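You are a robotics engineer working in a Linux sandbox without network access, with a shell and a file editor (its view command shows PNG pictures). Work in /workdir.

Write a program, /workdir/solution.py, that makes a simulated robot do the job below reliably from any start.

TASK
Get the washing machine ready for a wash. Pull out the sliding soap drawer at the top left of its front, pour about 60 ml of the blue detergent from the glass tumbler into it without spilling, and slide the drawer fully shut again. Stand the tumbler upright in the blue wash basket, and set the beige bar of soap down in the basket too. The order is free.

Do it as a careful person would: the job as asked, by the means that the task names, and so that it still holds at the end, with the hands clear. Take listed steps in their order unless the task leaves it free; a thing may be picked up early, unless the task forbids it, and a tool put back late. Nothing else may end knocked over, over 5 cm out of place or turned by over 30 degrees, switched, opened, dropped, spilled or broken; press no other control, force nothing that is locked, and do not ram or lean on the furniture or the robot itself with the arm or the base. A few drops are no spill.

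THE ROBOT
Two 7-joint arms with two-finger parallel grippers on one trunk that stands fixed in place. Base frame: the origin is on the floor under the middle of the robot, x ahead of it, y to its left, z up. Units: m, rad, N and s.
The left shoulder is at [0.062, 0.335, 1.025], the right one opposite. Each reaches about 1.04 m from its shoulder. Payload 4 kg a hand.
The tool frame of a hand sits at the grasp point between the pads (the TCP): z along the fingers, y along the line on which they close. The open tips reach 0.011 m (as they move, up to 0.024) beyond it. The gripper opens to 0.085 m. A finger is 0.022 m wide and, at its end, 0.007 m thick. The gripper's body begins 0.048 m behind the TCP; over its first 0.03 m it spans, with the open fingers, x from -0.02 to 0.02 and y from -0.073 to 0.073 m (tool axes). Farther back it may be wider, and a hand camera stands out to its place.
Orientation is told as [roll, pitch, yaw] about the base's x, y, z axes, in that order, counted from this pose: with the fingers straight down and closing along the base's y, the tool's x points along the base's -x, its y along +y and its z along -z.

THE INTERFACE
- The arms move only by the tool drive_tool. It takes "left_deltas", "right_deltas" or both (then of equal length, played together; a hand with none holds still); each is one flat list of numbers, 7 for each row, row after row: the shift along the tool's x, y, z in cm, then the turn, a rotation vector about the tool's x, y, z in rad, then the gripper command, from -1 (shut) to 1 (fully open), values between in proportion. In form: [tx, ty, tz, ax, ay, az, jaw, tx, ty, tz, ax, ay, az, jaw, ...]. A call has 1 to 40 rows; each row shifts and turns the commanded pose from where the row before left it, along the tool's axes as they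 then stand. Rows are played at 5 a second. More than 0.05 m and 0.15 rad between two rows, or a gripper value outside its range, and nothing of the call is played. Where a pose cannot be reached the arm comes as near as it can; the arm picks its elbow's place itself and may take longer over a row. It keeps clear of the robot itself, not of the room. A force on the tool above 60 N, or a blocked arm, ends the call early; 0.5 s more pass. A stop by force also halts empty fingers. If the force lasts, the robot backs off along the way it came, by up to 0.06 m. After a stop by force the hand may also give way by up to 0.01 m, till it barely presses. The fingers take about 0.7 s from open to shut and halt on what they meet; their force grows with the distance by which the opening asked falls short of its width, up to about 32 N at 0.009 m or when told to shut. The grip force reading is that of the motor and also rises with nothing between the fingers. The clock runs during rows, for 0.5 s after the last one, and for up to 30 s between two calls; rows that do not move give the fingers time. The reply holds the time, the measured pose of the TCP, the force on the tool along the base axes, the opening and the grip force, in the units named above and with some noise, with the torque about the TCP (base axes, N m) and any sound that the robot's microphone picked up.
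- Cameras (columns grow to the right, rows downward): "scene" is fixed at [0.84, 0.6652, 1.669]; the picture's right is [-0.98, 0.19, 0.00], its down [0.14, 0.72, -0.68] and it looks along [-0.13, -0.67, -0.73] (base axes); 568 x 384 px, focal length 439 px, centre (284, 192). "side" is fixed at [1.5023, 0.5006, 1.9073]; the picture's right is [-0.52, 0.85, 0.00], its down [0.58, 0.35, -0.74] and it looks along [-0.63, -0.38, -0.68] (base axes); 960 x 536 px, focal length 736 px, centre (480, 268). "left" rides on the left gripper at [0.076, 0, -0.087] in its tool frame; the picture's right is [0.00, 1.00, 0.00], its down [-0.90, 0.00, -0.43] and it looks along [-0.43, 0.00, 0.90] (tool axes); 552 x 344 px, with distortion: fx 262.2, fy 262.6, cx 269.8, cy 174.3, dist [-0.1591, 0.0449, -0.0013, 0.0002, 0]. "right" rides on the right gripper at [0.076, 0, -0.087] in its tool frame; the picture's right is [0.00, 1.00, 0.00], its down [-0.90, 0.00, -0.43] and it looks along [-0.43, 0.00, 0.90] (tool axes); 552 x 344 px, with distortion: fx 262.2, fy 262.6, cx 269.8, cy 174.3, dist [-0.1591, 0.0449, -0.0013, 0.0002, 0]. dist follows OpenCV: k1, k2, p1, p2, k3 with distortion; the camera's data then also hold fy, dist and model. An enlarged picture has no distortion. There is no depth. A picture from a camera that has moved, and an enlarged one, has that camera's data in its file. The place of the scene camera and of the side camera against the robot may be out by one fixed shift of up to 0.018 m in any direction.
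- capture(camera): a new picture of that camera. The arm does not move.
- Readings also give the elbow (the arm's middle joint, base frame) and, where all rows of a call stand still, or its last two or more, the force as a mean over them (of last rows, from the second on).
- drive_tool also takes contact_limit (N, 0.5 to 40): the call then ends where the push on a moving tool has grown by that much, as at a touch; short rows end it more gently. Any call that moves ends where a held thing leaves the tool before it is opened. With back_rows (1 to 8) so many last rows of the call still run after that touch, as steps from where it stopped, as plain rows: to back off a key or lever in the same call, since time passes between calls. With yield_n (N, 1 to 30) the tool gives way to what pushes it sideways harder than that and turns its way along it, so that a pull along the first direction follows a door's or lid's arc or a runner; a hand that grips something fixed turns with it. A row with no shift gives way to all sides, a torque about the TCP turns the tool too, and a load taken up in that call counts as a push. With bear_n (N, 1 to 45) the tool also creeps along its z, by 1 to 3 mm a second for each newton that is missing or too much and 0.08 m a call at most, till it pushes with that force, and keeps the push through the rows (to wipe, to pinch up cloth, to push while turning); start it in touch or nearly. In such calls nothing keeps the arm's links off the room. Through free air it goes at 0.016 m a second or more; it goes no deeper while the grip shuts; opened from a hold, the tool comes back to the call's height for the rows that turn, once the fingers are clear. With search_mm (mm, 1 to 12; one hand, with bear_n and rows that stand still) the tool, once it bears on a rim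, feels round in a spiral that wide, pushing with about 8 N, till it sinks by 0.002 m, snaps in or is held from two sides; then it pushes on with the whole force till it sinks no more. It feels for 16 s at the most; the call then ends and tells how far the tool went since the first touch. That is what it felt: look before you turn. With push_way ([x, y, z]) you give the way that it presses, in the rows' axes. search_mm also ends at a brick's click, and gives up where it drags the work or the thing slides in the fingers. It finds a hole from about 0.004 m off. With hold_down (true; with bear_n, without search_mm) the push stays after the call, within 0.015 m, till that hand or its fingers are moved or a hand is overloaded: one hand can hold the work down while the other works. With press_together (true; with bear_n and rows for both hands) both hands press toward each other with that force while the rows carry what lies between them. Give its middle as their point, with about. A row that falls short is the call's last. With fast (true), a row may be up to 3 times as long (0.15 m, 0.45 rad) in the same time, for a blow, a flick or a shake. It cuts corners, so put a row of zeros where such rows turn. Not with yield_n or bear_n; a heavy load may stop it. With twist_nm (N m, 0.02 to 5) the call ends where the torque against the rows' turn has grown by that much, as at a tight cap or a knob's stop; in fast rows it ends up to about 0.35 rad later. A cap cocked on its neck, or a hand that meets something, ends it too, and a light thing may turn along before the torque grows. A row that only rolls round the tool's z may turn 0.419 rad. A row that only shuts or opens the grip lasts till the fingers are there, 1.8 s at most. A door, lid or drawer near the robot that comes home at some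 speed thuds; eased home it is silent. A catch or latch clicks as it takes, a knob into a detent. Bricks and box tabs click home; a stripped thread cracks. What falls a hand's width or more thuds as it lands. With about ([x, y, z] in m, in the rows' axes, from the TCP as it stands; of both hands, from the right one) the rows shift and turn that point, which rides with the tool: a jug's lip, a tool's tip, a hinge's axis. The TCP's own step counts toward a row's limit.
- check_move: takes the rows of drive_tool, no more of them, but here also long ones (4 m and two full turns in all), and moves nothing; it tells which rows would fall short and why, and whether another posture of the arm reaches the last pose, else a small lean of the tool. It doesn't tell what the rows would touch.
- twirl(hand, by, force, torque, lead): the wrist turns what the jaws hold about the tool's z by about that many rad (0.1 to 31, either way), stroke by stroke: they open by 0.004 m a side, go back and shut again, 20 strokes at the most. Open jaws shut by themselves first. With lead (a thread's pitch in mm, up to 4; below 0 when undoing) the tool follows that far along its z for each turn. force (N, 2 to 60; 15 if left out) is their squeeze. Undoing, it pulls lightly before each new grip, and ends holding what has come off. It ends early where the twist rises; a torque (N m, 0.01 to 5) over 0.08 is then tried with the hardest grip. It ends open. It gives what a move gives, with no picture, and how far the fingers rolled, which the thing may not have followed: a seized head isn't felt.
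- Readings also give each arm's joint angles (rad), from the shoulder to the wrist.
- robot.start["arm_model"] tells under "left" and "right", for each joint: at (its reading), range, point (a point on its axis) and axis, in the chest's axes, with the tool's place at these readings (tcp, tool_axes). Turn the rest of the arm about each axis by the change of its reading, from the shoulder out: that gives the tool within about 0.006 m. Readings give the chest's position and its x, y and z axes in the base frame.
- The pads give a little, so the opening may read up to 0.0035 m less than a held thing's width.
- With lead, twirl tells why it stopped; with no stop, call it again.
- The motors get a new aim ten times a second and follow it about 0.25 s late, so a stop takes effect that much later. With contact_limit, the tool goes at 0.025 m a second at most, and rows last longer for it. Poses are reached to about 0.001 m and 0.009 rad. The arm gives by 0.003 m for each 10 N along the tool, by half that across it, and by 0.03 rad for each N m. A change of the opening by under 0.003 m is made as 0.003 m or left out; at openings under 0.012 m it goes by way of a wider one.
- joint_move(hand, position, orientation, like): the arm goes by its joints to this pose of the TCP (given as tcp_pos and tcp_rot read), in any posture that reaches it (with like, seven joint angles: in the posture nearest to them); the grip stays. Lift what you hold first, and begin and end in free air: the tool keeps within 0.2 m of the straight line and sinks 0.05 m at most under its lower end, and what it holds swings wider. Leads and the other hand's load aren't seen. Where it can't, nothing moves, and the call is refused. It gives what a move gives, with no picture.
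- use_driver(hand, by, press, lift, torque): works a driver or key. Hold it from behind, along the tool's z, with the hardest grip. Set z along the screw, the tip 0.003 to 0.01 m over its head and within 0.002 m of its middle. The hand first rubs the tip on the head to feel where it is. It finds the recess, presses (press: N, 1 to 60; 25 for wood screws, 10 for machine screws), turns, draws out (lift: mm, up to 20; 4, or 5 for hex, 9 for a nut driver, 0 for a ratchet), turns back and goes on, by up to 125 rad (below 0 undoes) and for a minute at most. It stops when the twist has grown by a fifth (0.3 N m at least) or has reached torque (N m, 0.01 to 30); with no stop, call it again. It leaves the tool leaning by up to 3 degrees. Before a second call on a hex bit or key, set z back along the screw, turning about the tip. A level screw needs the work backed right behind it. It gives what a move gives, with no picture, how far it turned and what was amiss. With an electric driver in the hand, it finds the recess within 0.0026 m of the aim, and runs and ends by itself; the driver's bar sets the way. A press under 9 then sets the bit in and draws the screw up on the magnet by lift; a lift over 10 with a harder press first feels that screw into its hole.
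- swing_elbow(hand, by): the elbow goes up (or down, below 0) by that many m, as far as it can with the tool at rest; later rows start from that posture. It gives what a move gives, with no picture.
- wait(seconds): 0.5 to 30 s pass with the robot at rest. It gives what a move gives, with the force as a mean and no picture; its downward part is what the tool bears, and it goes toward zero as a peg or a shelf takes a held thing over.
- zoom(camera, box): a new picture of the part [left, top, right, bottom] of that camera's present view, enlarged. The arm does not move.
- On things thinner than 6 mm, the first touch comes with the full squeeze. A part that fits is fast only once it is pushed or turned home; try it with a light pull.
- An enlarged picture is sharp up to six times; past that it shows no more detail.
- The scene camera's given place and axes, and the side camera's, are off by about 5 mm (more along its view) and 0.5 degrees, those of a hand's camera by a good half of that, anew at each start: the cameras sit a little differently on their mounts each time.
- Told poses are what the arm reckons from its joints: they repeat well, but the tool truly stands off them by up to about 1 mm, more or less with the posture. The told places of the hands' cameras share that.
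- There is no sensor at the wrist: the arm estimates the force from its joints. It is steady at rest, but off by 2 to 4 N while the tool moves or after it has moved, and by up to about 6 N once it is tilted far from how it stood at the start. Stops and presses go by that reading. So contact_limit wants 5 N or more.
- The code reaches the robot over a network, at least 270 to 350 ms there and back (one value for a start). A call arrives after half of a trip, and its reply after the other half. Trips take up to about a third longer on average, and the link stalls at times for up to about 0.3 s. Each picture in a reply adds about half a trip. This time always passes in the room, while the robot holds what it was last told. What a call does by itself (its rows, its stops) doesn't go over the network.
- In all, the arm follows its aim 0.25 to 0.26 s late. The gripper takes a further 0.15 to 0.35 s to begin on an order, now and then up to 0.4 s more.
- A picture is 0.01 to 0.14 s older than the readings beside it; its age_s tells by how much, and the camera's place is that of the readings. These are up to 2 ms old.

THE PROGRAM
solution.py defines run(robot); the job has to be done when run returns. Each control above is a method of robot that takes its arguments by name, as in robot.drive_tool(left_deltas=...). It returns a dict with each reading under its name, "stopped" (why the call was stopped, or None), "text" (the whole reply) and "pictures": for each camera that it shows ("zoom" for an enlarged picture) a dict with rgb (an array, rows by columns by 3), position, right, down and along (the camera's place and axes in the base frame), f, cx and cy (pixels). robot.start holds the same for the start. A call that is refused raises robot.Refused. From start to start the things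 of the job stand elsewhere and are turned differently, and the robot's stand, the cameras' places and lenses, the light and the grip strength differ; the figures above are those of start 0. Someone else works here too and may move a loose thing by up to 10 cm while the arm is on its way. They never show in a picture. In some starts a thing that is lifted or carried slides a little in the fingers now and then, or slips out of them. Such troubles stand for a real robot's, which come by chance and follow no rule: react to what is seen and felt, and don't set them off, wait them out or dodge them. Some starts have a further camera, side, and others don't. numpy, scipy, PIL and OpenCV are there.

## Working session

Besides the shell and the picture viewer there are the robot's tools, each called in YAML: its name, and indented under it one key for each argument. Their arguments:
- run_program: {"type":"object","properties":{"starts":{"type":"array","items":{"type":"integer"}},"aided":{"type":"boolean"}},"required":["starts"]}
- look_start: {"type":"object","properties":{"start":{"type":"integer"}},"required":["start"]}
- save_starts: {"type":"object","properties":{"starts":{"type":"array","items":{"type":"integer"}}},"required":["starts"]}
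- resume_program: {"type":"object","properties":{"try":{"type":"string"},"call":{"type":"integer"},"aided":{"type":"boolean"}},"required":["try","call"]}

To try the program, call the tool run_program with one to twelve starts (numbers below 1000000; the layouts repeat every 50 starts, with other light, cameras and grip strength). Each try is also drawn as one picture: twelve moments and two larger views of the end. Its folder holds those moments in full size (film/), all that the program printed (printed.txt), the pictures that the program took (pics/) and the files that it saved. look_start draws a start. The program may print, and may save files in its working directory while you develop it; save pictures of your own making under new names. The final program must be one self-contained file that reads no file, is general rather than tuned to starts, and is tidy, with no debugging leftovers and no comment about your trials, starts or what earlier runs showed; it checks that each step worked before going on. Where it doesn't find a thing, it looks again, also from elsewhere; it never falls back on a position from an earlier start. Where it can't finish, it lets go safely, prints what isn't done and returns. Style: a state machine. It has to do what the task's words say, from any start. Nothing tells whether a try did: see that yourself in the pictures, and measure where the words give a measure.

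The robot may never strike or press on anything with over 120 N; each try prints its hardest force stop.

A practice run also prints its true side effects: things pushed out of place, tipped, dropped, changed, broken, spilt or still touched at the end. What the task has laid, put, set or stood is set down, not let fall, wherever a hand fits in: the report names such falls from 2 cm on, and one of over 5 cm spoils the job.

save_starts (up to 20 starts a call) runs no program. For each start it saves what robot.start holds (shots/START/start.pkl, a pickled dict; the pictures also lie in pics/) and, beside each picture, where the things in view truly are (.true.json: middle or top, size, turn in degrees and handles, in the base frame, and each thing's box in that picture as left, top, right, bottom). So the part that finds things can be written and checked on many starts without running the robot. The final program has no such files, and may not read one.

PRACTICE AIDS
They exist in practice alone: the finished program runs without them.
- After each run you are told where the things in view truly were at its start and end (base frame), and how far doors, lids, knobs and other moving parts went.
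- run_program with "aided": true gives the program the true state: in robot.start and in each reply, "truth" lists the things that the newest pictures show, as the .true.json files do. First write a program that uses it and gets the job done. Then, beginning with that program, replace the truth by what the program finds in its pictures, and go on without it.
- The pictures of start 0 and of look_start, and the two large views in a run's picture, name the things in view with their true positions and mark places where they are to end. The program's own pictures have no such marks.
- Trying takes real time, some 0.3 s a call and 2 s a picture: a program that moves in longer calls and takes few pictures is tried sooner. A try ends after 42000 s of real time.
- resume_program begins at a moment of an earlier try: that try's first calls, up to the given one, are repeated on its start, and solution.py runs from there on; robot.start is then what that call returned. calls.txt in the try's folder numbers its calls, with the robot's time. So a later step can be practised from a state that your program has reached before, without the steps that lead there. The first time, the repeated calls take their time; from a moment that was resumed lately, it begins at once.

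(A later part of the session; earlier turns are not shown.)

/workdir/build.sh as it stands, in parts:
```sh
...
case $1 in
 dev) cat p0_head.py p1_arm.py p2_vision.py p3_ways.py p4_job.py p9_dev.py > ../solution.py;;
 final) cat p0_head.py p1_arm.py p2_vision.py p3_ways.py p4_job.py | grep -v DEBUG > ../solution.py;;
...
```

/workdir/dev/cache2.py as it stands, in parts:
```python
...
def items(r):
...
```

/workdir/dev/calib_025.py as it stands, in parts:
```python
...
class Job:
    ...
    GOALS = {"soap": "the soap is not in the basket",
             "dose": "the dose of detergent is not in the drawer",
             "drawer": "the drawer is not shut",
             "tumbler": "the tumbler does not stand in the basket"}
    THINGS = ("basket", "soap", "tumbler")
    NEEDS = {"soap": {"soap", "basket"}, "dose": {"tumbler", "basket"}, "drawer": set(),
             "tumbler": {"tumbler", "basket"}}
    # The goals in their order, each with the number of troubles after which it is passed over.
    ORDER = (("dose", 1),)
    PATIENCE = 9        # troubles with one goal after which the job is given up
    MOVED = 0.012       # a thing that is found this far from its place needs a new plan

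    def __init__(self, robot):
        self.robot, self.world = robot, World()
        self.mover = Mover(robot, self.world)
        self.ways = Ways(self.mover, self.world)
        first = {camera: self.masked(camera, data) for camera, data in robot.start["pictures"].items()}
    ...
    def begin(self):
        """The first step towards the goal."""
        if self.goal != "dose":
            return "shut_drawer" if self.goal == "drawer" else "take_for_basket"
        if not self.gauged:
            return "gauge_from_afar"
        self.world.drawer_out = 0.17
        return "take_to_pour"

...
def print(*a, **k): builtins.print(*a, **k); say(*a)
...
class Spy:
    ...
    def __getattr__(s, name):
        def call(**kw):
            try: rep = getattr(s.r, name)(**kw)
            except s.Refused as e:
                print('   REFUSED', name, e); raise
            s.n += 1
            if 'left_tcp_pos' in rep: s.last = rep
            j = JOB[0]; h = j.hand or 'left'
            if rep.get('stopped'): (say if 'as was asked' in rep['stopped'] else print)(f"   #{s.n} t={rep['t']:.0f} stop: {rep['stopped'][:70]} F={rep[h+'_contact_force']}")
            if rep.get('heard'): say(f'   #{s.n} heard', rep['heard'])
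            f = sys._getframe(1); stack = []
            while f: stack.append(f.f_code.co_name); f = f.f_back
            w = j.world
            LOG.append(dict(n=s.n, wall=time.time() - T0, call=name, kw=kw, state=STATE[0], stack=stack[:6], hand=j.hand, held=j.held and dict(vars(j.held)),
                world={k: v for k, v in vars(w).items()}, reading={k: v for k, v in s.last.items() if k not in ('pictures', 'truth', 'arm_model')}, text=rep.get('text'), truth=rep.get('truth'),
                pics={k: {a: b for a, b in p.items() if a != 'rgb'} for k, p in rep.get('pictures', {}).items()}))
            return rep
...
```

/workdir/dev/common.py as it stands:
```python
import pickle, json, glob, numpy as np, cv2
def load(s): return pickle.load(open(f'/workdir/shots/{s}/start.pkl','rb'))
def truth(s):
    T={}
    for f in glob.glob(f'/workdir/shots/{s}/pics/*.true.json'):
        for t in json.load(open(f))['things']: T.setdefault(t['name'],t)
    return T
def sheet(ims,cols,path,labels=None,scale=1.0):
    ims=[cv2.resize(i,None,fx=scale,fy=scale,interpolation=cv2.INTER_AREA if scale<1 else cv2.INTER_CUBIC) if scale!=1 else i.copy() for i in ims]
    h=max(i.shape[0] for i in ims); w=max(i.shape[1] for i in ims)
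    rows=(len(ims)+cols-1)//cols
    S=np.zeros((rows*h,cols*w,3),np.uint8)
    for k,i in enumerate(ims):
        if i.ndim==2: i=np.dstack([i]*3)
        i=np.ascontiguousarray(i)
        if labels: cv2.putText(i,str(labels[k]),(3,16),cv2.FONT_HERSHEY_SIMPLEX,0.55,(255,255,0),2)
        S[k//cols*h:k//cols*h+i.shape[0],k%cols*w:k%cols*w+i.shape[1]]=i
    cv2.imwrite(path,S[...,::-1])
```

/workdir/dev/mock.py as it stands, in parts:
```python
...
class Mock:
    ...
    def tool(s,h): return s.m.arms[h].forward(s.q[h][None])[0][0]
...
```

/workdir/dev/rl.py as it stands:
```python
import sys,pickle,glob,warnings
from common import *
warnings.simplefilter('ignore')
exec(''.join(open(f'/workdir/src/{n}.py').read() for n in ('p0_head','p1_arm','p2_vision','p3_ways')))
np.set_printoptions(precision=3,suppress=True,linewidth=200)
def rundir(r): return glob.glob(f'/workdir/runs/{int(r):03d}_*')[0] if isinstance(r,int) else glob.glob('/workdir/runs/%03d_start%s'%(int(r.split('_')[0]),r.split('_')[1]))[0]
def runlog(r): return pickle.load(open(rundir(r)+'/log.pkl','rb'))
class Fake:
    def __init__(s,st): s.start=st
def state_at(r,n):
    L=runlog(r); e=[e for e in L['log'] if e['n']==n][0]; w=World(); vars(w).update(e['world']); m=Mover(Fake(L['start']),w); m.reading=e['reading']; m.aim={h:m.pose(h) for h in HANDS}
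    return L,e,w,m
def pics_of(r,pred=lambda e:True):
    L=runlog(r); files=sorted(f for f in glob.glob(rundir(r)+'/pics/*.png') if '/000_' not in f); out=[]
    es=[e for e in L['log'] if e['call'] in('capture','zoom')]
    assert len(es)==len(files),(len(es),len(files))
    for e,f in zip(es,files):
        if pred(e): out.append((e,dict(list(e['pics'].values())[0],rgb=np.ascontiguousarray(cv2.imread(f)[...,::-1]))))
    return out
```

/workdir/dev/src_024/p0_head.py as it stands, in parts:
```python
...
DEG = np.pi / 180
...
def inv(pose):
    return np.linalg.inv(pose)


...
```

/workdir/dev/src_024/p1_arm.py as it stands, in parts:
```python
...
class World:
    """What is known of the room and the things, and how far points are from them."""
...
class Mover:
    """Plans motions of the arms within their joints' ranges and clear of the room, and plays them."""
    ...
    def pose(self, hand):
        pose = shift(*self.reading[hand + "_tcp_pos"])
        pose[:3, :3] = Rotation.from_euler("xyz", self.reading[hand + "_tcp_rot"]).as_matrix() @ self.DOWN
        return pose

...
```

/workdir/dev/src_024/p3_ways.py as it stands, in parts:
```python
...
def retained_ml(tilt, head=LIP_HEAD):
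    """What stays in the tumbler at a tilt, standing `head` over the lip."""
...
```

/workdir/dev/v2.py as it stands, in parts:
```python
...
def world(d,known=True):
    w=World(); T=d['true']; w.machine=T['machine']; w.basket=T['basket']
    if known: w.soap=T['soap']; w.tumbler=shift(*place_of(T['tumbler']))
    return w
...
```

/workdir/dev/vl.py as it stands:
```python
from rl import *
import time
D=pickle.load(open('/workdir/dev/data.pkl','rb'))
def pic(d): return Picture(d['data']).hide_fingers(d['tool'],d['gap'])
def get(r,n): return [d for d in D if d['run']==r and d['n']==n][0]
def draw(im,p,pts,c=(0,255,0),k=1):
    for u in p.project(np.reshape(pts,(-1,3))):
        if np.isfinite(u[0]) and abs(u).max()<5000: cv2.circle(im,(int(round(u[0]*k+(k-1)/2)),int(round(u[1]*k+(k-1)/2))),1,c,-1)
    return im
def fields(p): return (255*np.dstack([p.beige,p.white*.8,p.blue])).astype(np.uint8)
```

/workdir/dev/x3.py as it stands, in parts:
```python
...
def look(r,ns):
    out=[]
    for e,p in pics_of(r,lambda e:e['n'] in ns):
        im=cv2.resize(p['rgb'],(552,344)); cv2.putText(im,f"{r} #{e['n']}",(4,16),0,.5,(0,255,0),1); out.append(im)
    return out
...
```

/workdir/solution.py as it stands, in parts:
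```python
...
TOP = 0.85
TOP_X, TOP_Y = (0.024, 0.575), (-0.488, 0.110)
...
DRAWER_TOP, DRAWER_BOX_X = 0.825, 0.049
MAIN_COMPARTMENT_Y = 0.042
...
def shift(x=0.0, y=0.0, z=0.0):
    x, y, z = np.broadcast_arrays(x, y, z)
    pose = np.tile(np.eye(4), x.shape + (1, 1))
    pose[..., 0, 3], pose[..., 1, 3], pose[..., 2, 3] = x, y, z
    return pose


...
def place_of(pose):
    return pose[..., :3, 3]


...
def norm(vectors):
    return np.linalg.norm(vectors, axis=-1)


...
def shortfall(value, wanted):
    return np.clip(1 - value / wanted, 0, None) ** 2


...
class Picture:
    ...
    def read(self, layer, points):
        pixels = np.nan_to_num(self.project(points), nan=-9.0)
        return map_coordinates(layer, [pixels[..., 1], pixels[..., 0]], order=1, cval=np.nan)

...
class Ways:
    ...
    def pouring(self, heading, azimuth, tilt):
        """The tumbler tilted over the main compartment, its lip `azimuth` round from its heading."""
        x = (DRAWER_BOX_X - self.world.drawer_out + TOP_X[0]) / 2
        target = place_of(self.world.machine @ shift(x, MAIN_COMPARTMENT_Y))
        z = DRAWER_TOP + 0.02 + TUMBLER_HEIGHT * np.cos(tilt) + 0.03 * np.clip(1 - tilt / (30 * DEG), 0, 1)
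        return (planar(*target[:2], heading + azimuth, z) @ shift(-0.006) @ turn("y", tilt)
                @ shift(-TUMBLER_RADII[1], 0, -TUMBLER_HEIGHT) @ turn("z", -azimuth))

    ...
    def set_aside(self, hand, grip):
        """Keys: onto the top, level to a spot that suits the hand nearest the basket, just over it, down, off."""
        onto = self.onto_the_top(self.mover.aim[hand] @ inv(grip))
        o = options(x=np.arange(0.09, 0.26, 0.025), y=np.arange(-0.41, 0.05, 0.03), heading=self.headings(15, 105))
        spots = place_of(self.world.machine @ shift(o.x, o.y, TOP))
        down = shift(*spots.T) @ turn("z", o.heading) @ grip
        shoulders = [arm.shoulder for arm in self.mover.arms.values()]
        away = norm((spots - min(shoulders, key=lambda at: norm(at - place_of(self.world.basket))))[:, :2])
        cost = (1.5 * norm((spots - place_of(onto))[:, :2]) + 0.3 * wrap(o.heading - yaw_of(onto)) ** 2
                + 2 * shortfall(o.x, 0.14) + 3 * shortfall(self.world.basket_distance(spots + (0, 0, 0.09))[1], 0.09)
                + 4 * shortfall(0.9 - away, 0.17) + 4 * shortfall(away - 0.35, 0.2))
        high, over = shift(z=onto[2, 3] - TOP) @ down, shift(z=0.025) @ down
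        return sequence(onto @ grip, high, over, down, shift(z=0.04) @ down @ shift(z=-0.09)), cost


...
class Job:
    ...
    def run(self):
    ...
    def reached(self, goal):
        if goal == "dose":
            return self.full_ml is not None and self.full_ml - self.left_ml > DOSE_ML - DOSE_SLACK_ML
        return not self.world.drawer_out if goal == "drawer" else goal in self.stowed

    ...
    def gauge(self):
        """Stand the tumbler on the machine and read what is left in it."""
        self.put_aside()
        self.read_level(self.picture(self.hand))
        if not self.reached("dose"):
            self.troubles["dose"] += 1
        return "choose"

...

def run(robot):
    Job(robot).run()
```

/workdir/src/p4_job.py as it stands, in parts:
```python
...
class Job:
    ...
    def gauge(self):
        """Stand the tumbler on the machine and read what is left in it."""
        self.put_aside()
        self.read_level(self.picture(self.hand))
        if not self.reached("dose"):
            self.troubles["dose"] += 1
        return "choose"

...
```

```bash
cd /workdir/dev; ls ../runs/025_start124/pics | grep png | tr '\n' ' '; python - <<'E'
from vl import *
out=[]
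for r in ('25_124','25_105'):
    ps=pics_of(r); z=[(e,p) for e,p in ps if 'read_level' in e['stack'] and e['call']=='zoom']; c=[(e,p) for e,p in ps if e['state']=='pour']
    for e,p in (z[0],c[3],c[4],z[-1]):
        im=cv2.resize(p['rgb'],(480,300)); cv2.putText(im,f"{r} #{e['n']}",(4,16),0,.5,(0,255,0),1); out.append(im)
cv2.imwrite('a.png',np.vstack([np.hstack(out[i:i+4]) for i in (0,4)])[...,::-1])
E
```

```text
000_left.png 000_right.png 000_scene.png 000_side.png 007_scene.png 008_side.png 013_left.png 014_left.png 025_right.png 035_left.png 036_left.png 037_zoom.png 040_left.png 042_left.png 046_left.png 048_left.png 051_left.png 054_left.png 057_left.png 059_left.png 062_left.png 066_left.png 071_left.png 074_left.png 080_left.png 081_zoom.png 
```

View /workdir/dev/a.png

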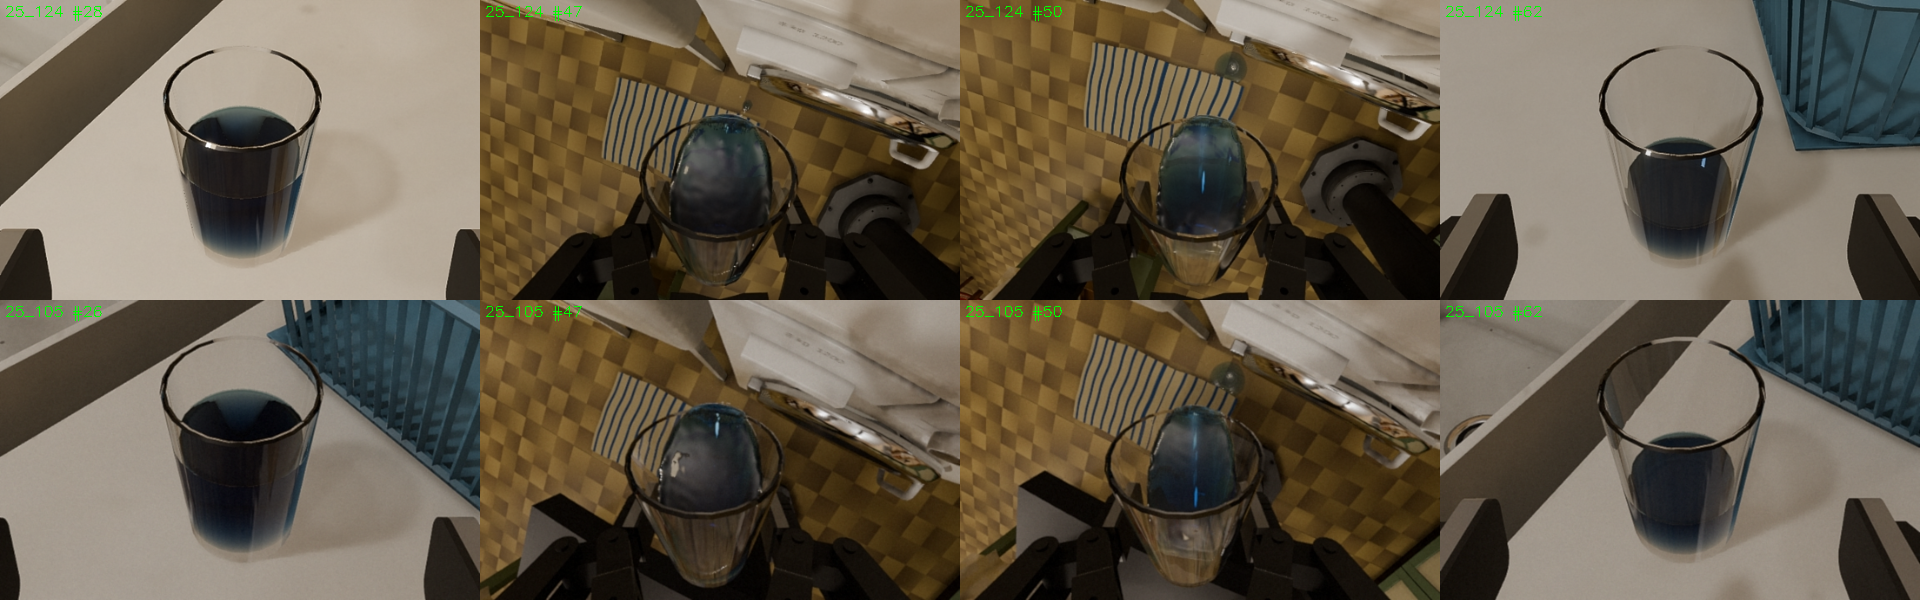

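```bash
cd /workdir/dev; python - <<'E'
from rl import *
doses={102:8,103:18,106:30,108:45,110:60,111:60,112:80,113:100}
table={}
for s,d in doses.items():
    st=runlog(f'23_{s}')['start']; table[tuple(st['left_tcp_pos'])]=d
assert len(table)==8
s=open('calib_025.py').read()
def rep(a,b):
    global s
    assert a in s,a
    s=s.replace(a,b)
rep('''        x = (DRAWER_BOX_X - self.world.drawer_out + TOP_X[0]) / 2
        target = place_of(self.world.machine @ shift(x, MAIN_COMPARTMENT_Y))
        z = DRAWER_TOP + 0.02''','''        target = place_of(self.world.machine @ shift(0.13, -0.17))
        z = TOP + 0.035''')
rep('        self.world.drawer_out = 0.17\n','')
rep('''def run(robot):
    spy = Spy(robot)''',f'''def run(robot):
    global DOSE_ML
    table = {table}
    DOSE_ML = table[min(table, key=lambda k: norm(np.subtract(k, robot.start["left_tcp_pos"])))]; print("dose", DOSE_ML)
    spy = Spy(robot)''')
rep('''        if not self.reached("dose"):
            self.troubles["dose"] += 1
''','''        self.troubles["dose"] += 9
''')
rep('ORDER = (("dose", 1),)','ORDER = (("dose", 4),)')
rep('''cost = (1.5 * norm((spots - place_of(onto))[:, :2])''','''cost = (30 * shortfall(norm((spots - place_of(self.world.machine @ shift(0.13, -0.17)))[:, :2]), 0.2) + 1.5 * norm((spots - place_of(onto))[:, :2])''')
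open('calib_026.py','w').write(s); open('../solution.py','w').write(s)
E
python -m py_compile ../solution.py
```

```text
(no output)
```

run_program:
  starts: [102,103,106,108,110,111,112,113]
  aided: true

```text
start 102: the program ran to its end; ended at 144 s after 61 calls; force stops 0; side effects: spilled 4 ml or g; something was spilt; picture: runs/026_start102/film.png
truly, at the start (base frame, m): washing machine soap drawer middle [0.836, 0.133, 0.77], slid to 0.0 (shut 0.0, open 0.2); detergent tumbler middle [0.834, 0.091, 0.895], turned 151.0 degrees; wash basket middle [0.829, -0.245, 0.905], turned 23.0 degrees; laundry soap middle [0.587, -0.11, 0.87], turned 136.0 degrees; washing machine start button middle [0.466, -0.119, 0.76], slid to -0.0 (shut 0.0, open 0.002); washing machine program dial middle [0.644, 0.07, 0.776], turned to -0.0 degrees (shut 0.0, open 315.0); washing machine power button middle [0.54, -0.045, 0.76], slid to -0.0 (shut 0.0, open 0.002); red pepper middle [0.434, -0.366, 0.815], turned -135.0 degrees
truly, at the end (base frame, m): washing machine soap drawer middle [0.836, 0.133, 0.77], slid to 0.0 (shut 0.0, open 0.2); detergent tumbler middle [0.603, -0.213, 0.895], turned 121.0 degrees; wash basket middle [0.831, -0.267, 0.905], turned 31.0 degrees; laundry soap middle [0.587, -0.11, 0.87], turned 136.0 degrees; pepper roaster lid middle [0.323, -0.662, 0.938], turned to -0.0 degrees (shut 0.0, open 100.0); pepper roaster dial middle [0.228, -0.567, 0.838], turned to 0.0 degrees (shut 0.0, open 180.0); pepper roaster middle [0.345, -0.684, 0.861], turned -135.0 degrees; red pepper middle [0.434, -0.366, 0.815], turned -135.0 degrees
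truly, parts that move: washing machine soap drawer slides from 0 (shut) to 200 (open) mm: 0 at the start, 0 to 0 on the way, 0 at the end; washing machine start button slides from 0 (shut) to 2 (open) mm: -0 at the start, -0 to -0 on the way, -0 at the end; washing machine program dial turns from 0 (shut) to 315 (open) degrees: -0 at the start, -0 to -0 on the way, -0 at the end; washing machine power button slides from 0 (shut) to 2 (open) mm: -0 at the start, -0 to -0 on the way, -0 at the end; pepper roaster lid turns from 0 (shut) to 100 (open) degrees: -0 at the start, -0 to -0 on the way, -0 at the end; pepper roaster dial turns from 0 (shut) to 180 (open) degrees: 0 at the start, 0 to 0 on the way, 0 at the end
dose 8
111.9 ml in the tumbler, 0.0 ml poured
104.4 ml in the tumbler, 7.5 ml poured
== end #61 t=144 wall=695

start 103: the program ran to its end; ended at 155 s after 65 calls; force stops 0; side effects: spilled 11 ml or g; something was spilt; picture: runs/026_start103/film.png
truly, at the start (base frame, m): washing machine soap drawer middle [0.872, 0.098, 0.77], slid to 0.0 (shut 0.0, open 0.2); detergent tumbler middle [0.894, 0.071, 0.895], turned -66.0 degrees; wash basket middle [0.924, -0.225, 0.905], turned -149.0 degrees; laundry soap middle [0.616, -0.157, 0.87], turned -124.0 degrees; washing machine start button middle [0.501, -0.154, 0.76], slid to -0.0 (shut 0.0, open 0.002)
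truly, at the end (base frame, m): washing machine soap drawer middle [0.872, 0.098, 0.77], slid to 0.0 (shut 0.0, open 0.2); detergent tumbler middle [0.665, -0.262, 0.895], turned -111.0 degrees; wash basket middle [0.925, -0.226, 0.905], turned -148.0 degrees; laundry soap middle [0.616, -0.157, 0.87], turned -124.0 degrees; pepper roaster lid middle [0.358, -0.697, 0.938], turned to -0.0 degrees (shut 0.0, open 100.0); pepper roaster dial middle [0.263, -0.602, 0.838], turned to 0.0 degrees (shut 0.0, open 180.0); pepper roaster middle [0.381, -0.72, 0.861], turned -135.0 degrees
truly, parts that move: washing machine soap drawer slides from 0 (shut) to 200 (open) mm: 0 at the start, 0 to 0 on the way, 0 at the end; washing machine start button slides from 0 (shut) to 2 (open) mm: -0 at the start, -0 to -0 on the way, -0 at the end; pepper roaster lid turns from 0 (shut) to 100 (open) degrees: -0 at the start, -0 to -0 on the way, -0 at the end; pepper roaster dial turns from 0 (shut) to 180 (open) degrees: 0 at the start, 0 to 0 on the way, 0 at the end; washing machine program dial turns from 0 (shut) to 315 (open) degrees: -0 at the start, -0 to -0 on the way, -0 at the end; washing machine power button slides from 0 (shut) to 2 (open) mm: -0 at the start, -0 to -0 on the way, -0 at the end
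dose 18
102.8 ml in the tumbler, 0.0 ml poured
90.9 ml in the tumbler, 11.9 ml poured
== end #65 t=154 wall=800

start 106: the program ran to its end; ended at 148 s after 62 calls; force stops 0; side effects: spilled 44 ml or g; something was spilt; picture: runs/026_start106/film.png
truly, at the start (base frame, m): washing machine soap drawer middle [0.836, 0.133, 0.77], slid to 0.0 (shut 0.0, open 0.2); detergent tumbler middle [0.845, 0.09, 0.895], turned -151.0 degrees; wash basket middle [0.832, -0.32, 0.905], turned -130.0 degrees; laundry soap middle [0.57, -0.074, 0.87], turned -23.0 degrees; washing machine start button middle [0.466, -0.119, 0.76], slid to -0.0 (shut 0.0, open 0.002); red pepper middle [0.434, -0.366, 0.815], turned -135.0 degrees; washing machine power button middle [0.54, -0.045, 0.76], slid to -0.0 (shut 0.0, open 0.002); washing machine program dial middle [0.644, 0.07, 0.776], turned to -0.0 degrees (shut 0.0, open 315.0)
truly, at the end (base frame, m): washing machine soap drawer middle [0.836, 0.133, 0.77], slid to 0.0 (shut 0.0, open 0.2); detergent tumbler middle [0.657, -0.183, 0.895], turned -176.0 degrees; wash basket middle [0.832, -0.32, 0.905], turned -130.0 degrees; laundry soap middle [0.57, -0.074, 0.87], turned -23.0 degrees; pepper roaster lid middle [0.323, -0.662, 0.938], turned to -0.0 degrees (shut 0.0, open 100.0); pepper roaster dial middle [0.228, -0.567, 0.838], turned to 0.0 degrees (shut 0.0, open 180.0); pepper roaster middle [0.345, -0.684, 0.861], turned -135.0 degrees; red pepper middle [0.434, -0.366, 0.815], turned -135.0 degrees
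truly, parts that move: washing machine soap drawer slides from 0 (shut) to 200 (open) mm: 0 at the start, 0 to 0 on the way, 0 at the end; washing machine start button slides from 0 (shut) to 2 (open) mm: -0 at the start, -0 to -0 on the way, -0 at the end; washing machine power button slides from 0 (shut) to 2 (open) mm: -0 at the start, -0 to -0 on the way, -0 at the end; washing machine program dial turns from 0 (shut) to 315 (open) degrees: -0 at the start, -0 to -0 on the way, -0 at the end; pepper roaster lid turns from 0 (shut) to 100 (open) degrees: -0 at the start, -0 to -0 on the way, -0 at the end; pepper roaster dial turns from 0 (shut) to 180 (open) degrees: 0 at the start, 0 to 0 on the way, 0 at the end
dose 30
97.5 ml in the tumbler, 0.0 ml poured
48.5 ml in the tumbler, 48.9 ml poured
== end #62 t=148 wall=817

start 108: the program ran to its end; ended at 155 s after 64 calls; force stops 0; side effects: spilled 33 ml or g; something was spilt; picture: runs/026_start108/film.png
truly, at the start (base frame, m): washing machine soap drawer middle [0.836, 0.133, 0.77], slid to 0.0 (shut 0.0, open 0.2); detergent tumbler middle [0.849, 0.11, 0.895], turned 7.0 degrees; wash basket middle [0.817, -0.245, 0.905], turned 76.0 degrees; laundry soap middle [0.569, -0.113, 0.87], turned 126.0 degrees
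truly, at the end (base frame, m): washing machine soap drawer middle [0.836, 0.133, 0.77], slid to 0.0 (shut 0.0, open 0.2); detergent tumbler middle [0.625, -0.234, 0.895], turned -23.0 degrees; wash basket middle [0.817, -0.245, 0.905], turned 76.0 degrees; laundry soap middle [0.569, -0.113, 0.87], turned 126.0 degrees; pepper roaster lid middle [0.323, -0.662, 0.938], turned to -0.0 degrees (shut 0.0, open 100.0); pepper roaster dial middle [0.228, -0.567, 0.838], turned to 0.0 degrees (shut 0.0, open 180.0); pepper roaster middle [0.345, -0.684, 0.861], turned -135.0 degrees; red pepper middle [0.434, -0.366, 0.815], turned -135.0 degrees
truly, parts that move: washing machine soap drawer slides from 0 (shut) to 200 (open) mm: 0 at the start, 0 to 0 on the way, 0 at the end; pepper roaster lid turns from 0 (shut) to 100 (open) degrees: -0 at the start, -0 to -0 on the way, -0 at the end; pepper roaster dial turns from 0 (shut) to 180 (open) degrees: 0 at the start, 0 to 0 on the way, 0 at the end; washing machine program dial turns from 0 (shut) to 315 (open) degrees: -0 at the start, -0 to -0 on the way, -0 at the end; washing machine power button slides from 0 (shut) to 2 (open) mm: -0 at the start, -0 to -0 on the way, -0 at the end; washing machine start button slides from 0 (shut) to 2 (open) mm: -0 at the start, -0 to -0 on the way, -0 at the end
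dose 45
112.9 ml in the tumbler, 0.0 ml poured
72.3 ml in the tumbler, 40.7 ml poured
== end #64 t=154 wall=899

start 110: the program ran to its end; ended at 160 s after 66 calls; force stops 0; side effects: spilled 46 ml or g; something was spilt; picture: runs/026_start110/film.png
truly, at the start (base frame, m): washing machine soap drawer middle [0.836, 0.133, 0.77], slid to 0.0 (shut 0.0, open 0.2); detergent tumbler middle [0.848, 0.094, 0.895], turned 33.0 degrees; wash basket middle [0.874, -0.255, 0.905], turned 20.0 degrees; laundry soap middle [0.588, -0.132, 0.87], turned -96.0 degrees; washing machine start button middle [0.466, -0.119, 0.76], slid to -0.0 (shut 0.0, open 0.002); red pepper middle [0.434, -0.366, 0.815], turned -135.0 degrees; washing machine power button middle [0.54, -0.045, 0.76], slid to -0.0 (shut 0.0, open 0.002); washing machine program dial middle [0.644, 0.07, 0.776], turned to -0.0 degrees (shut 0.0, open 315.0)
truly, at the end (base frame, m): washing machine soap drawer middle [0.836, 0.133, 0.77], slid to 0.0 (shut 0.0, open 0.2); detergent tumbler middle [0.808, 0.126, 0.895], turned 34.0 degrees; wash basket middle [0.874, -0.255, 0.905], turned 20.0 degrees; laundry soap middle [0.588, -0.132, 0.87], turned -96.0 degrees; pepper roaster lid middle [0.323, -0.662, 0.938], turned to -0.0 degrees (shut 0.0, open 100.0); pepper roaster dial middle [0.228, -0.567, 0.838], turned to 0.0 degrees (shut 0.0, open 180.0); pepper roaster middle [0.345, -0.684, 0.861], turned -135.0 degrees; red pepper middle [0.434, -0.366, 0.815], turned -135.0 degrees
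truly, parts that move: washing machine soap drawer slides from 0 (shut) to 200 (open) mm: 0 at the start, 0 to 0 on the way, 0 at the end; washing machine start button slides from 0 (shut) to 2 (open) mm: -0 at the start, -0 to -0 on the way, -0 at the end; washing machine power button slides from 0 (shut) to 2 (open) mm: -0 at the start, -0 to -0 on the way, -0 at the end; washing machine program dial turns from 0 (shut) to 315 (open) degrees: -0 at the start, -0 to -0 on the way, -0 at the end; pepper roaster lid turns from 0 (shut) to 100 (open) degrees: -0 at the start, -0 to -0 on the way, -0 at the end; pepper roaster dial turns from 0 (shut) to 180 (open) degrees: 0 at the start, 0 to 0 on the way, 0 at the end
dose 60
111.9 ml in the tumbler, 0.0 ml poured
54.7 ml in the tumbler, 57.2 ml poured
== end #66 t=159 wall=965

start 111: the program ran to its end; ended at 159 s after 67 calls; force stops 0; side effects: spilled 49 ml or g; something was spilt; picture: runs/026_start111/film.png
truly, at the start (base frame, m): washing machine soap drawer middle [0.836, 0.134, 0.77], slid to 0.0 (shut 0.0, open 0.2); detergent tumbler middle [0.864, 0.122, 0.895], turned -44.0 degrees; wash basket middle [0.955, -0.109, 0.905], turned 39.0 degrees; laundry soap middle [0.59, -0.131, 0.87], turned 103.0 degrees; red pepper middle [0.434, -0.366, 0.815], turned -135.0 degrees; washing machine start button middle [0.466, -0.119, 0.76], slid to -0.0 (shut 0.0, open 0.002); washing machine power button middle [0.54, -0.045, 0.76], slid to -0.0 (shut 0.0, open 0.002)
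truly, at the end (base frame, m): washing machine soap drawer middle [0.836, 0.134, 0.77], slid to 0.0 (shut 0.0, open 0.2); detergent tumbler middle [0.708, -0.188, 0.895], turned -103.0 degrees; wash basket middle [0.955, -0.109, 0.905], turned 39.0 degrees; laundry soap middle [0.59, -0.131, 0.87], turned 103.0 degrees; pepper roaster lid middle [0.323, -0.662, 0.938], turned to -0.0 degrees (shut 0.0, open 100.0); pepper roaster dial middle [0.228, -0.567, 0.838], turned to 0.0 degrees (shut 0.0, open 180.0); pepper roaster middle [0.345, -0.684, 0.861], turned -135.0 degrees; red pepper middle [0.434, -0.366, 0.815], turned -135.0 degrees
truly, parts that move: washing machine soap drawer slides from 0 (shut) to 200 (open) mm: 0 at the start, 0 to 0 on the way, 0 at the end; washing machine start button slides from 0 (shut) to 2 (open) mm: -0 at the start, -0 to -0 on the way, -0 at the end; washing machine power button slides from 0 (shut) to 2 (open) mm: -0 at the start, -0 to -0 on the way, -0 at the end; pepper roaster lid turns from 0 (shut) to 100 (open) degrees: -0 at the start, -0 to -0 on the way, -0 at the end; pepper roaster dial turns from 0 (shut) to 180 (open) degrees: 0 at the start, 0 to 0 on the way, 0 at the end; washing machine program dial turns from 0 (shut) to 315 (open) degrees: -0 at the start, -0 to -0 on the way, -0 at the end
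dose 60
120.5 ml in the tumbler, 0.0 ml poured
62.0 ml in the tumbler, 58.5 ml poured
== end #67 t=159 wall=1004

start 112: the program ran to its end; ended at 162 s after 67 calls; force stops 0; side effects: spilled 62 ml or g; something was spilt; picture: runs/026_start112/film.png
truly, at the start (base frame, m): washing machine soap drawer middle [0.836, 0.134, 0.77], slid to 0.0 (shut 0.0, open 0.2); detergent tumbler middle [0.888, 0.077, 0.895], turned -145.0 degrees; wash basket middle [0.802, -0.283, 0.905], turned 128.0 degrees; laundry soap middle [0.587, -0.106, 0.87], turned 5.0 degrees; red pepper middle [0.434, -0.366, 0.815], turned -135.0 degrees; washing machine start button middle [0.466, -0.119, 0.76], slid to -0.0 (shut 0.0, open 0.002); washing machine power button middle [0.54, -0.045, 0.76], slid to -0.0 (shut 0.0, open 0.002)
truly, at the end (base frame, m): washing machine soap drawer middle [0.836, 0.134, 0.77], slid to 0.0 (shut 0.0, open 0.2); detergent tumbler middle [0.807, 0.132, 0.895], turned -144.0 degrees; wash basket middle [0.802, -0.283, 0.905], turned 128.0 degrees; laundry soap middle [0.587, -0.106, 0.87], turned 5.0 degrees; pepper roaster lid middle [0.323, -0.662, 0.938], turned to -0.0 degrees (shut 0.0, open 100.0); pepper roaster dial middle [0.228, -0.567, 0.838], turned to 0.0 degrees (shut 0.0, open 180.0); pepper roaster middle [0.345, -0.684, 0.861], turned -135.0 degrees; red pepper middle [0.434, -0.366, 0.815], turned -135.0 degrees
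truly, parts that move: washing machine soap drawer slides from 0 (shut) to 200 (open) mm: 0 at the start, 0 to 0 on the way, 0 at the end; washing machine start button slides from 0 (shut) to 2 (open) mm: -0 at the start, -0 to -0 on the way, -0 at the end; washing machine power button slides from 0 (shut) to 2 (open) mm: -0 at the start, -0 to -0 on the way, -0 at the end; pepper roaster lid turns from 0 (shut) to 100 (open) degrees: -0 at the start, -0 to -0 on the way, -0 at the end; pepper roaster dial turns from 0 (shut) to 180 (open) degrees: 0 at the start, 0 to 0 on the way, 0 at the end; washing machine program dial turns from 0 (shut) to 315 (open) degrees: -0 at the start, -0 to -0 on the way, -0 at the end
dose 80
111.9 ml in the tumbler, 0.0 ml poured
36.0 ml in the tumbler, 75.9 ml poured
== end #67 t=162 wall=1054

start 113: the program ran to its end; ended at 155 s after 63 calls; force stops 0; side effects: spilled 80 ml or g; something was spilt; picture: runs/026_start113/film.png
truly, at the start (base frame, m): washing machine soap drawer middle [0.836, 0.133, 0.77], slid to 0.0 (shut 0.0, open 0.2); detergent tumbler middle [0.885, 0.078, 0.895], turned -132.0 degrees; wash basket middle [0.864, -0.27, 0.905], turned -132.0 degrees; laundry soap middle [0.598, -0.125, 0.87], turned -32.0 degrees; washing machine start button middle [0.466, -0.119, 0.76], slid to -0.0 (shut 0.0, open 0.002); red pepper middle [0.434, -0.366, 0.815], turned -135.0 degrees; washing machine power button middle [0.54, -0.045, 0.76], slid to -0.0 (shut 0.0, open 0.002); washing machine program dial middle [0.644, 0.07, 0.776], turned to -0.0 degrees (shut 0.0, open 315.0)
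truly, at the end (base frame, m): washing machine soap drawer middle [0.836, 0.133, 0.77], slid to 0.0 (shut 0.0, open 0.2); detergent tumbler middle [0.644, -0.25, 0.895], turned -176.0 degrees; wash basket middle [0.864, -0.27, 0.905], turned -132.0 degrees; laundry soap middle [0.598, -0.125, 0.87], turned -32.0 degrees; pepper roaster lid middle [0.323, -0.662, 0.938], turned to -0.0 degrees (shut 0.0, open 100.0); pepper roaster dial middle [0.228, -0.567, 0.838], turned to 0.0 degrees (shut 0.0, open 180.0); pepper roaster middle [0.345, -0.684, 0.861], turned -135.0 degrees; red pepper middle [0.434, -0.366, 0.815], turned -135.0 degrees
truly, parts that move: washing machine soap drawer slides from 0 (shut) to 200 (open) mm: 0 at the start, 0 to 0 on the way, 0 at the end; washing machine start button slides from 0 (shut) to 2 (open) mm: -0 at the start, -0 to -0 on the way, -0 at the end; washing machine power button slides from 0 (shut) to 2 (open) mm: -0 at the start, -0 to -0 on the way, -0 at the end; washing machine program dial turns from 0 (shut) to 315 (open) degrees: -0 at the start, -0 to -0 on the way, 0 at the end; pepper roaster lid turns from 0 (shut) to 100 (open) degrees: -0 at the start, -0 to -0 on the way, -0 at the end; pepper roaster dial turns from 0 (shut) to 180 (open) degrees: 0 at the start, 0 to 0 on the way, 0 at the end
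dose 100
118.4 ml in the tumbler, 0.0 ml poured
23.8 ml in the tumbler, 94.7 ml poured
== end #63 t=155 wall=1099
```

```bash
cd /workdir; cp dev/final_024.py solution.py
```

```text
(no output)
```

```bash
cd /workdir/dev; cat > s2.py <<'E'
from rl import *
import re,os,sys
def table(pats):
    rows=[]
    for d in sorted(sum([glob.glob(f'/workdir/runs/{p}') for p in pats],[])):
        r=f"{int(os.path.basename(d)[:3])}_{d.split('start')[1]}"
        if not os.path.exists(d+'/log.pkl'): continue
        R=runlog(r); L=R['log']; ml=[(float(a),float(b)) for a,b in re.findall(r'([\d.]+) ml in the tumbler, ([\d.]+) ml poured',open(d+'/printed.txt').read())]
        if len(ml)<2: continue
        lefts=[ml[0][0]]+[a for a,b in ml if b]; k=0; seq=[]
        for e in L:
            if not e['held'] or e['held']['name']!='tumbler': seq=[]; continue
            g=e['reading'][e['hand']+'_finger_gap']
            if 'seen_in_hand' in e['stack']: seq.append(round((g-e['held']['gap'])*1e4))
            if e['call']=='wait' and e['kw']['seconds']==9 and k+1<len(lefts):
                m=Mover(Fake(R['start']),World()); m.reading=e['reading']; tool=m.pose(e['hand']); t=tool@inv(e['held']['grip'])
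                tilt=np.arccos(t[2,2]); loc=t[:3,:3].T@[0,0,-1]; k+=1
                rows.append(dict(r=r,k=k,before=lefts[k-1],left=lefts[k],tilt=tilt,az=np.arctan2(loc[1],loc[0]),dip=-np.arcsin(e['held']['grip'][2,2]),gap=e['held']['gap'],seq=seq[1:]+[round((g-e['held']['gap'])*1e4)],slid=e['held']['slid'],hand=e['hand'],F=e['reading'][e['hand']+'_gripper_force']))
    return rows
if __name__=='__main__':
    for x in table(sys.argv[1:]):
        print(x['r'],x['k'],f"{x['before']:.0f}->{x['left']:.0f} tilt {x['tilt']/DEG:.1f} err {retained_ml(x['tilt'])-x['left']:+.1f} az {x['az']/DEG:.0f} dip {x['dip']/DEG:.0f} gap {1e3*x['gap']:.1f} F {x['F']:.0f}",x['hand'][0],min(x['seq']),x['seq'][-1],round(1e3*x['slid']))
E
python s2.py '025*' '026*' '023*'; grep -E "in hand|stop" ../runs/026_start106/detail.txt | cut -c1-100
```

```text
23_101 1 97->36 tilt 72.5 err +1.4 az 0 dip 20 gap 58.5 F 35 r -5 -5 0
23_102 1 111->50 tilt 68.2 err +2.4 az -10 dip 20 gap 57.4 F 28 l 0 0 0
23_103 1 102->49 tilt 70.9 err -6.2 az -20 dip 20 gap 59.5 F 37 l -7 -7 4
23_103 2 49->46 tilt 70.9 err -3.1 az -20 dip 20 gap 56.9 F 40 l 0 0 0
23_105 1 122->60 tilt 65.5 err +2.4 az -10 dip 20 gap 57.3 F 24 r 0 0 0
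23_106 1 97->35 tilt 72.5 err +2.4 az -10 dip 20 gap 60.0 F 30 l -3 -3 0
23_108 1 113->51 tilt 68.0 err +2.1 az -10 dip 20 gap 56.7 F 21 l 0 0 0
23_110 1 110->49 tilt 68.5 err +2.0 az -10 dip 20 gap 59.1 F 34 l 0 0 0
23_111 1 118->59 tilt 66.2 err +0.6 az 0 dip 20 gap 59.7 F 31 l 0 0 0
23_112 1 111->51 tilt 68.7 err -0.4 az -10 dip 20 gap 58.8 F 31 l 0 0 0
23_113 1 117->57 tilt 66.9 err -0.0 az -0 dip 20 gap 58.1 F 35 l 0 0 0
23_116 1 97->33 tilt 70.9 err +9.7 az -10 dip 20 gap 57.6 F 26 l -16 -16 8
23_99 1 93->34 tilt 73.7 err -0.5 az -20 dip 20 gap 58.0 F 40 l -4 -4 0
25_105 1 122->56 tilt 65.4 err +7.0 az -10 dip 20 gap 57.3 F 23 r -3 -3 5
25_121 1 101->43 tilt 71.7 err -2.7 az -0 dip 20 gap 59.7 F 43 r 0 0 0
25_122 1 93->39 tilt 73.8 err -6.2 az -20 dip 20 gap 59.6 F 41 l 0 0 0
25_124 1 111->57 tilt 68.7 err -6.1 az -10 dip 20 gap 59.9 F 40 l 0 0 0
26_102 1 112->104 tilt 54.5 err -1.2 az -10 dip 20 gap 60.0 F 28 r 0 0 0
26_103 1 103->91 tilt 59.8 err -6.4 az -20 dip 20 gap 60.0 F 39 r 0 0 0
26_106 1 98->48 tilt 64.3 err +18.5 az -20 dip 20 gap 58.1 F 30 r 0 16 26
26_108 1 113->72 tilt 63.8 err -3.4 az -20 dip 20 gap 58.8 F 21 r 0 0 0
26_110 1 112->55 tilt 68.4 err -3.2 az -20 dip 20 gap 57.7 F 34 r 0 0 0
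26_111 1 120->62 tilt 66.3 err -2.7 az -20 dip 20 gap 58.9 F 32 r 0 0 0
26_112 1 112->36 tilt 73.9 err -3.2 az -20 dip 20 gap 57.6 F 31 r -5 -5 0
26_113 1 118->24 tilt 79.0 err -5.4 az -20 dip 20 gap 59.7 F 35 r 0 0 0
   #32 in hand [ 1. -4.  0.] [0.57 0.26] gap 0.0581 F 30
   #34 in hand [-0. -0.  1.] [0.56 0.  ] gap 0.0581 F 30
   #36 in hand [-0.  0.  1.] [0.53 0.29] gap 0.0581 F 30
   #38 in hand [-23.   1.  13.] [0.46 0.23] gap 0.0597 F 30
   #40 in hand [-1. -1.  2.] [0.55 0.  ] gap 0.0597 F 31
   #42 in hand [-1. -0.  2.] [0.32 0.  ] gap 0.0597 F 30
   #44 in hand [-1. -1.  2.] [0.32 0.27] gap 0.0597 F 30
   #47 in hand [-1. -1.  2.] [0.42 0.  ] gap 0.0597 F 30
   #51 in hand [ 5. -2. -1.] [0.6 0. ] gap 0.0593 F 29
   #53 in hand [-0.  0. -0.] [0.53 0.  ] gap 0.0593 F 29
   #54 t=130 stop: stopped in row 21 (right hand): the force on the tool changed by as mu F=[2.8, 1.
```

```bash
cd /workdir/dev; cat > s3.py <<'E'
from s2 import *
rows=table(['01[5-9]*','02[1-3]*','025*','026*']); pickle.dump(rows,open('pours.pkl','wb'))
E
python s3.py; cat > s4.py <<'E'
from rl import *
rows=pickle.load(open('pours.pkl','rb'))
f=[x for x in rows if min(x['seq'])>=-5 and max(x['seq'])<=5 and x['slid']<0.006]
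for x in f: x['err']=retained_ml(x['tilt'])-x['left']
for cal in (0,1):
  for az in (10,0,-10,-20,-30):
    g=[x['err'] for x in f if abs(x['az']/DEG-az)<5 and (int(x['r'][:2])>=25)==cal]
    if g: print(cal,az,len(g),np.round(g,0))
f=[x for x in f if x['k']==1]
A=np.array([[1,x['az']/DEG,x['F']-32,1e3*x['gap']-58.5,x['hand']=='left',x['left']-50,int(x['r'][:2])>=25] for x in f],float); y=np.array([x['err'] for x in f])
c,*_=np.linalg.lstsq(A,y,rcond=None); res=y-A@c; se=np.sqrt(np.diag(np.linalg.inv(A.T@A)))*res.std()
print(len(f),'const az F gap left ml cal'); print(c,se,y.std(),res.std())
print(sorted(set(round(x['dip']/DEG) for x in f)))
E
python s4.py
```

```text
0 0 15 [-0.  2.  3.  2.  2. -2. -1. -4. -2.  1.  1.  1.  1.  1. -0.]
0 -10 32 [ 3.  1.  1.  2.  2.  1. -2. -7. -6. -0.  3.  2.  2. -0.  3.  4.  2.  1. -5.  0. -4.  3. -1.  3.  1.  2.  2.  2.  2.  2.  2. -0.]
0 -20 11 [ 2.  3.  2.  4.  2.  1.  0.  2.  4. -3. -1.]
1 0 1 [-3.]
1 -10 3 [ 7. -6. -1.]
1 -20 7 [-6. -6. -3. -3. -3. -3. -5.]
63 const az F gap left ml cal
[ 1.002  0.001 -0.088 -0.083 -0.651 -0.05  -3.354] [0.631 0.05  0.046 0.31  0.749 0.023 1.067] 2.8968490029033434 2.3305306318318166
[20]
```

```bash
cd /workdir/dev; cat mk.sh; grep -n -i -E "ml|retained|level" mock*.py | head -20; cat ed.py; nproc; cat > s5.py <<'E'
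from rl import *
import re,os
P={(x['r'],x['k']):x for x in pickle.load(open('pours.pkl','rb'))}
for r in sorted(set(k[0] for k in P)):
    L=runlog(r)['log']; k=0; caps=[]
    for i,e in enumerate(L):
        if e['state']!='pour' or not e['held']: caps=[]; continue
        if e['call']=='capture': caps.append(i)
        if e['call']=='wait' and e['kw']['seconds']==9:
            k+=1; x=P.get((r,k))
            if not x: continue
            out=[(round(1e4*(L[j]['reading'][e['hand']+'_finger_gap']-e['held']['gap'])),round(1e3*L[j+1]['held']['slid'])) for j in caps]
            err=retained_ml(x['tilt'])-x['left']+4.4*(int(r[:2])>=25)
            if any(abs(a)>=3 or b for a,b in out): print(r,k,f'{err:+.0f}',out)
E
python s5.py
```

```text
#!/bin/bash
a=("$@"); n=$((${#a[@]}/2))
OMP_NUM_THREADS=1 timeout 560 python mock.py ${a[@]:0:$n} > p1.txt 2>&1 &  OMP_NUM_THREADS=1 timeout 560 python mock.py ${a[@]:$n} > p2.txt 2>&1; wait; cat p1.txt p2.txt | grep -v "ml in the tumbler\|released .* -\?[0-3] mm" | cut -c1-200
16:        s.cmd={h:s.tool(h) for h in HANDS}; s.held=None; s.ml=110; s.n=0; s.fault=fault; s.rng=np.random.default_rng(n); s.done=False; s.least=1; s.cam=inv(s.m.pose('left'))@Picture(s.start['pictures']['left']).pose
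66:                if s.held[0]=='tumbler' and t[2,2]<.99: s.ml=min(s.ml,retained_ml(np.arccos(t[2,2])))
81:find_level=lambda p,t:brentq(lambda l:volume_ml(l)-R.ml,.007,.09)
105:    print(f'  calls {R.n} ml {R.ml:.0f} drawer {R.w.drawer_out:.3f} in',R.w.in_basket(R.w.soap),R.w.in_basket(R.w.tumbler),f'{time.time()-t:.0f}s',flush=True)
def sub(f,pairs):
    f='/workdir/src/'+f; s=open(f).read()
    for a,b in pairs:
        assert s.count(a)==1,(f,a,s.count(a))
        s=s.replace(a,b)
    open(f,'w').write(s)
def between(f,a,b,new):
    f='/workdir/src/'+f; s=open(f).read(); assert s.count(a)==1,(a,s.count(a)); i=s.index(a); j=s.index(b,i+1)
    open(f,'w').write(s[:i]+new+s[j:])
2
16_56 1 -8 [(0, 0), (0, 0), (-4, 0), (-4, 0)]
16_62 1 +1 [(0, 0), (-8, 0), (-8, 0), (-8, 0)]
18_52 1 +5 [(0, 0), (-8, 7), (-8, 7), (-8, 7)]
18_63 1 +3 [(-8, 0), (-8, 0), (-8, 0), (-8, 0)]
21_94 1 -14 [(0, 0), (0, 0), (0, 0), (-20, 0)]
21_94 2 +3 [(0, 0), (-4, 0), (-4, 0), (-4, 0)]
22_116 1 -19 [(0, 0), (0, 0), (0, 0), (-8, 0)]
22_116 2 +8 [(0, 0), (-8, 7), (-8, 7), (-8, 7)]
22_99 1 +9 [(-16, 5), (-16, 5), (-16, 5), (-16, 5)]
23_103 1 -6 [(-3, 0), (-3, 0), (-3, 4), (-7, 4)]
23_106 1 +2 [(-3, 0), (-3, 0), (-3, 0), (-3, 0)]
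23_116 1 +10 [(-16, 8), (-16, 8), (-16, 8), (-16, 8)]
25_105 1 +11 [(-3, 5), (-3, 5), (-3, 5), (-3, 5)]
26_106 1 +23 [(16, 26), (16, 26), (16, 26), (16, 26)]
```

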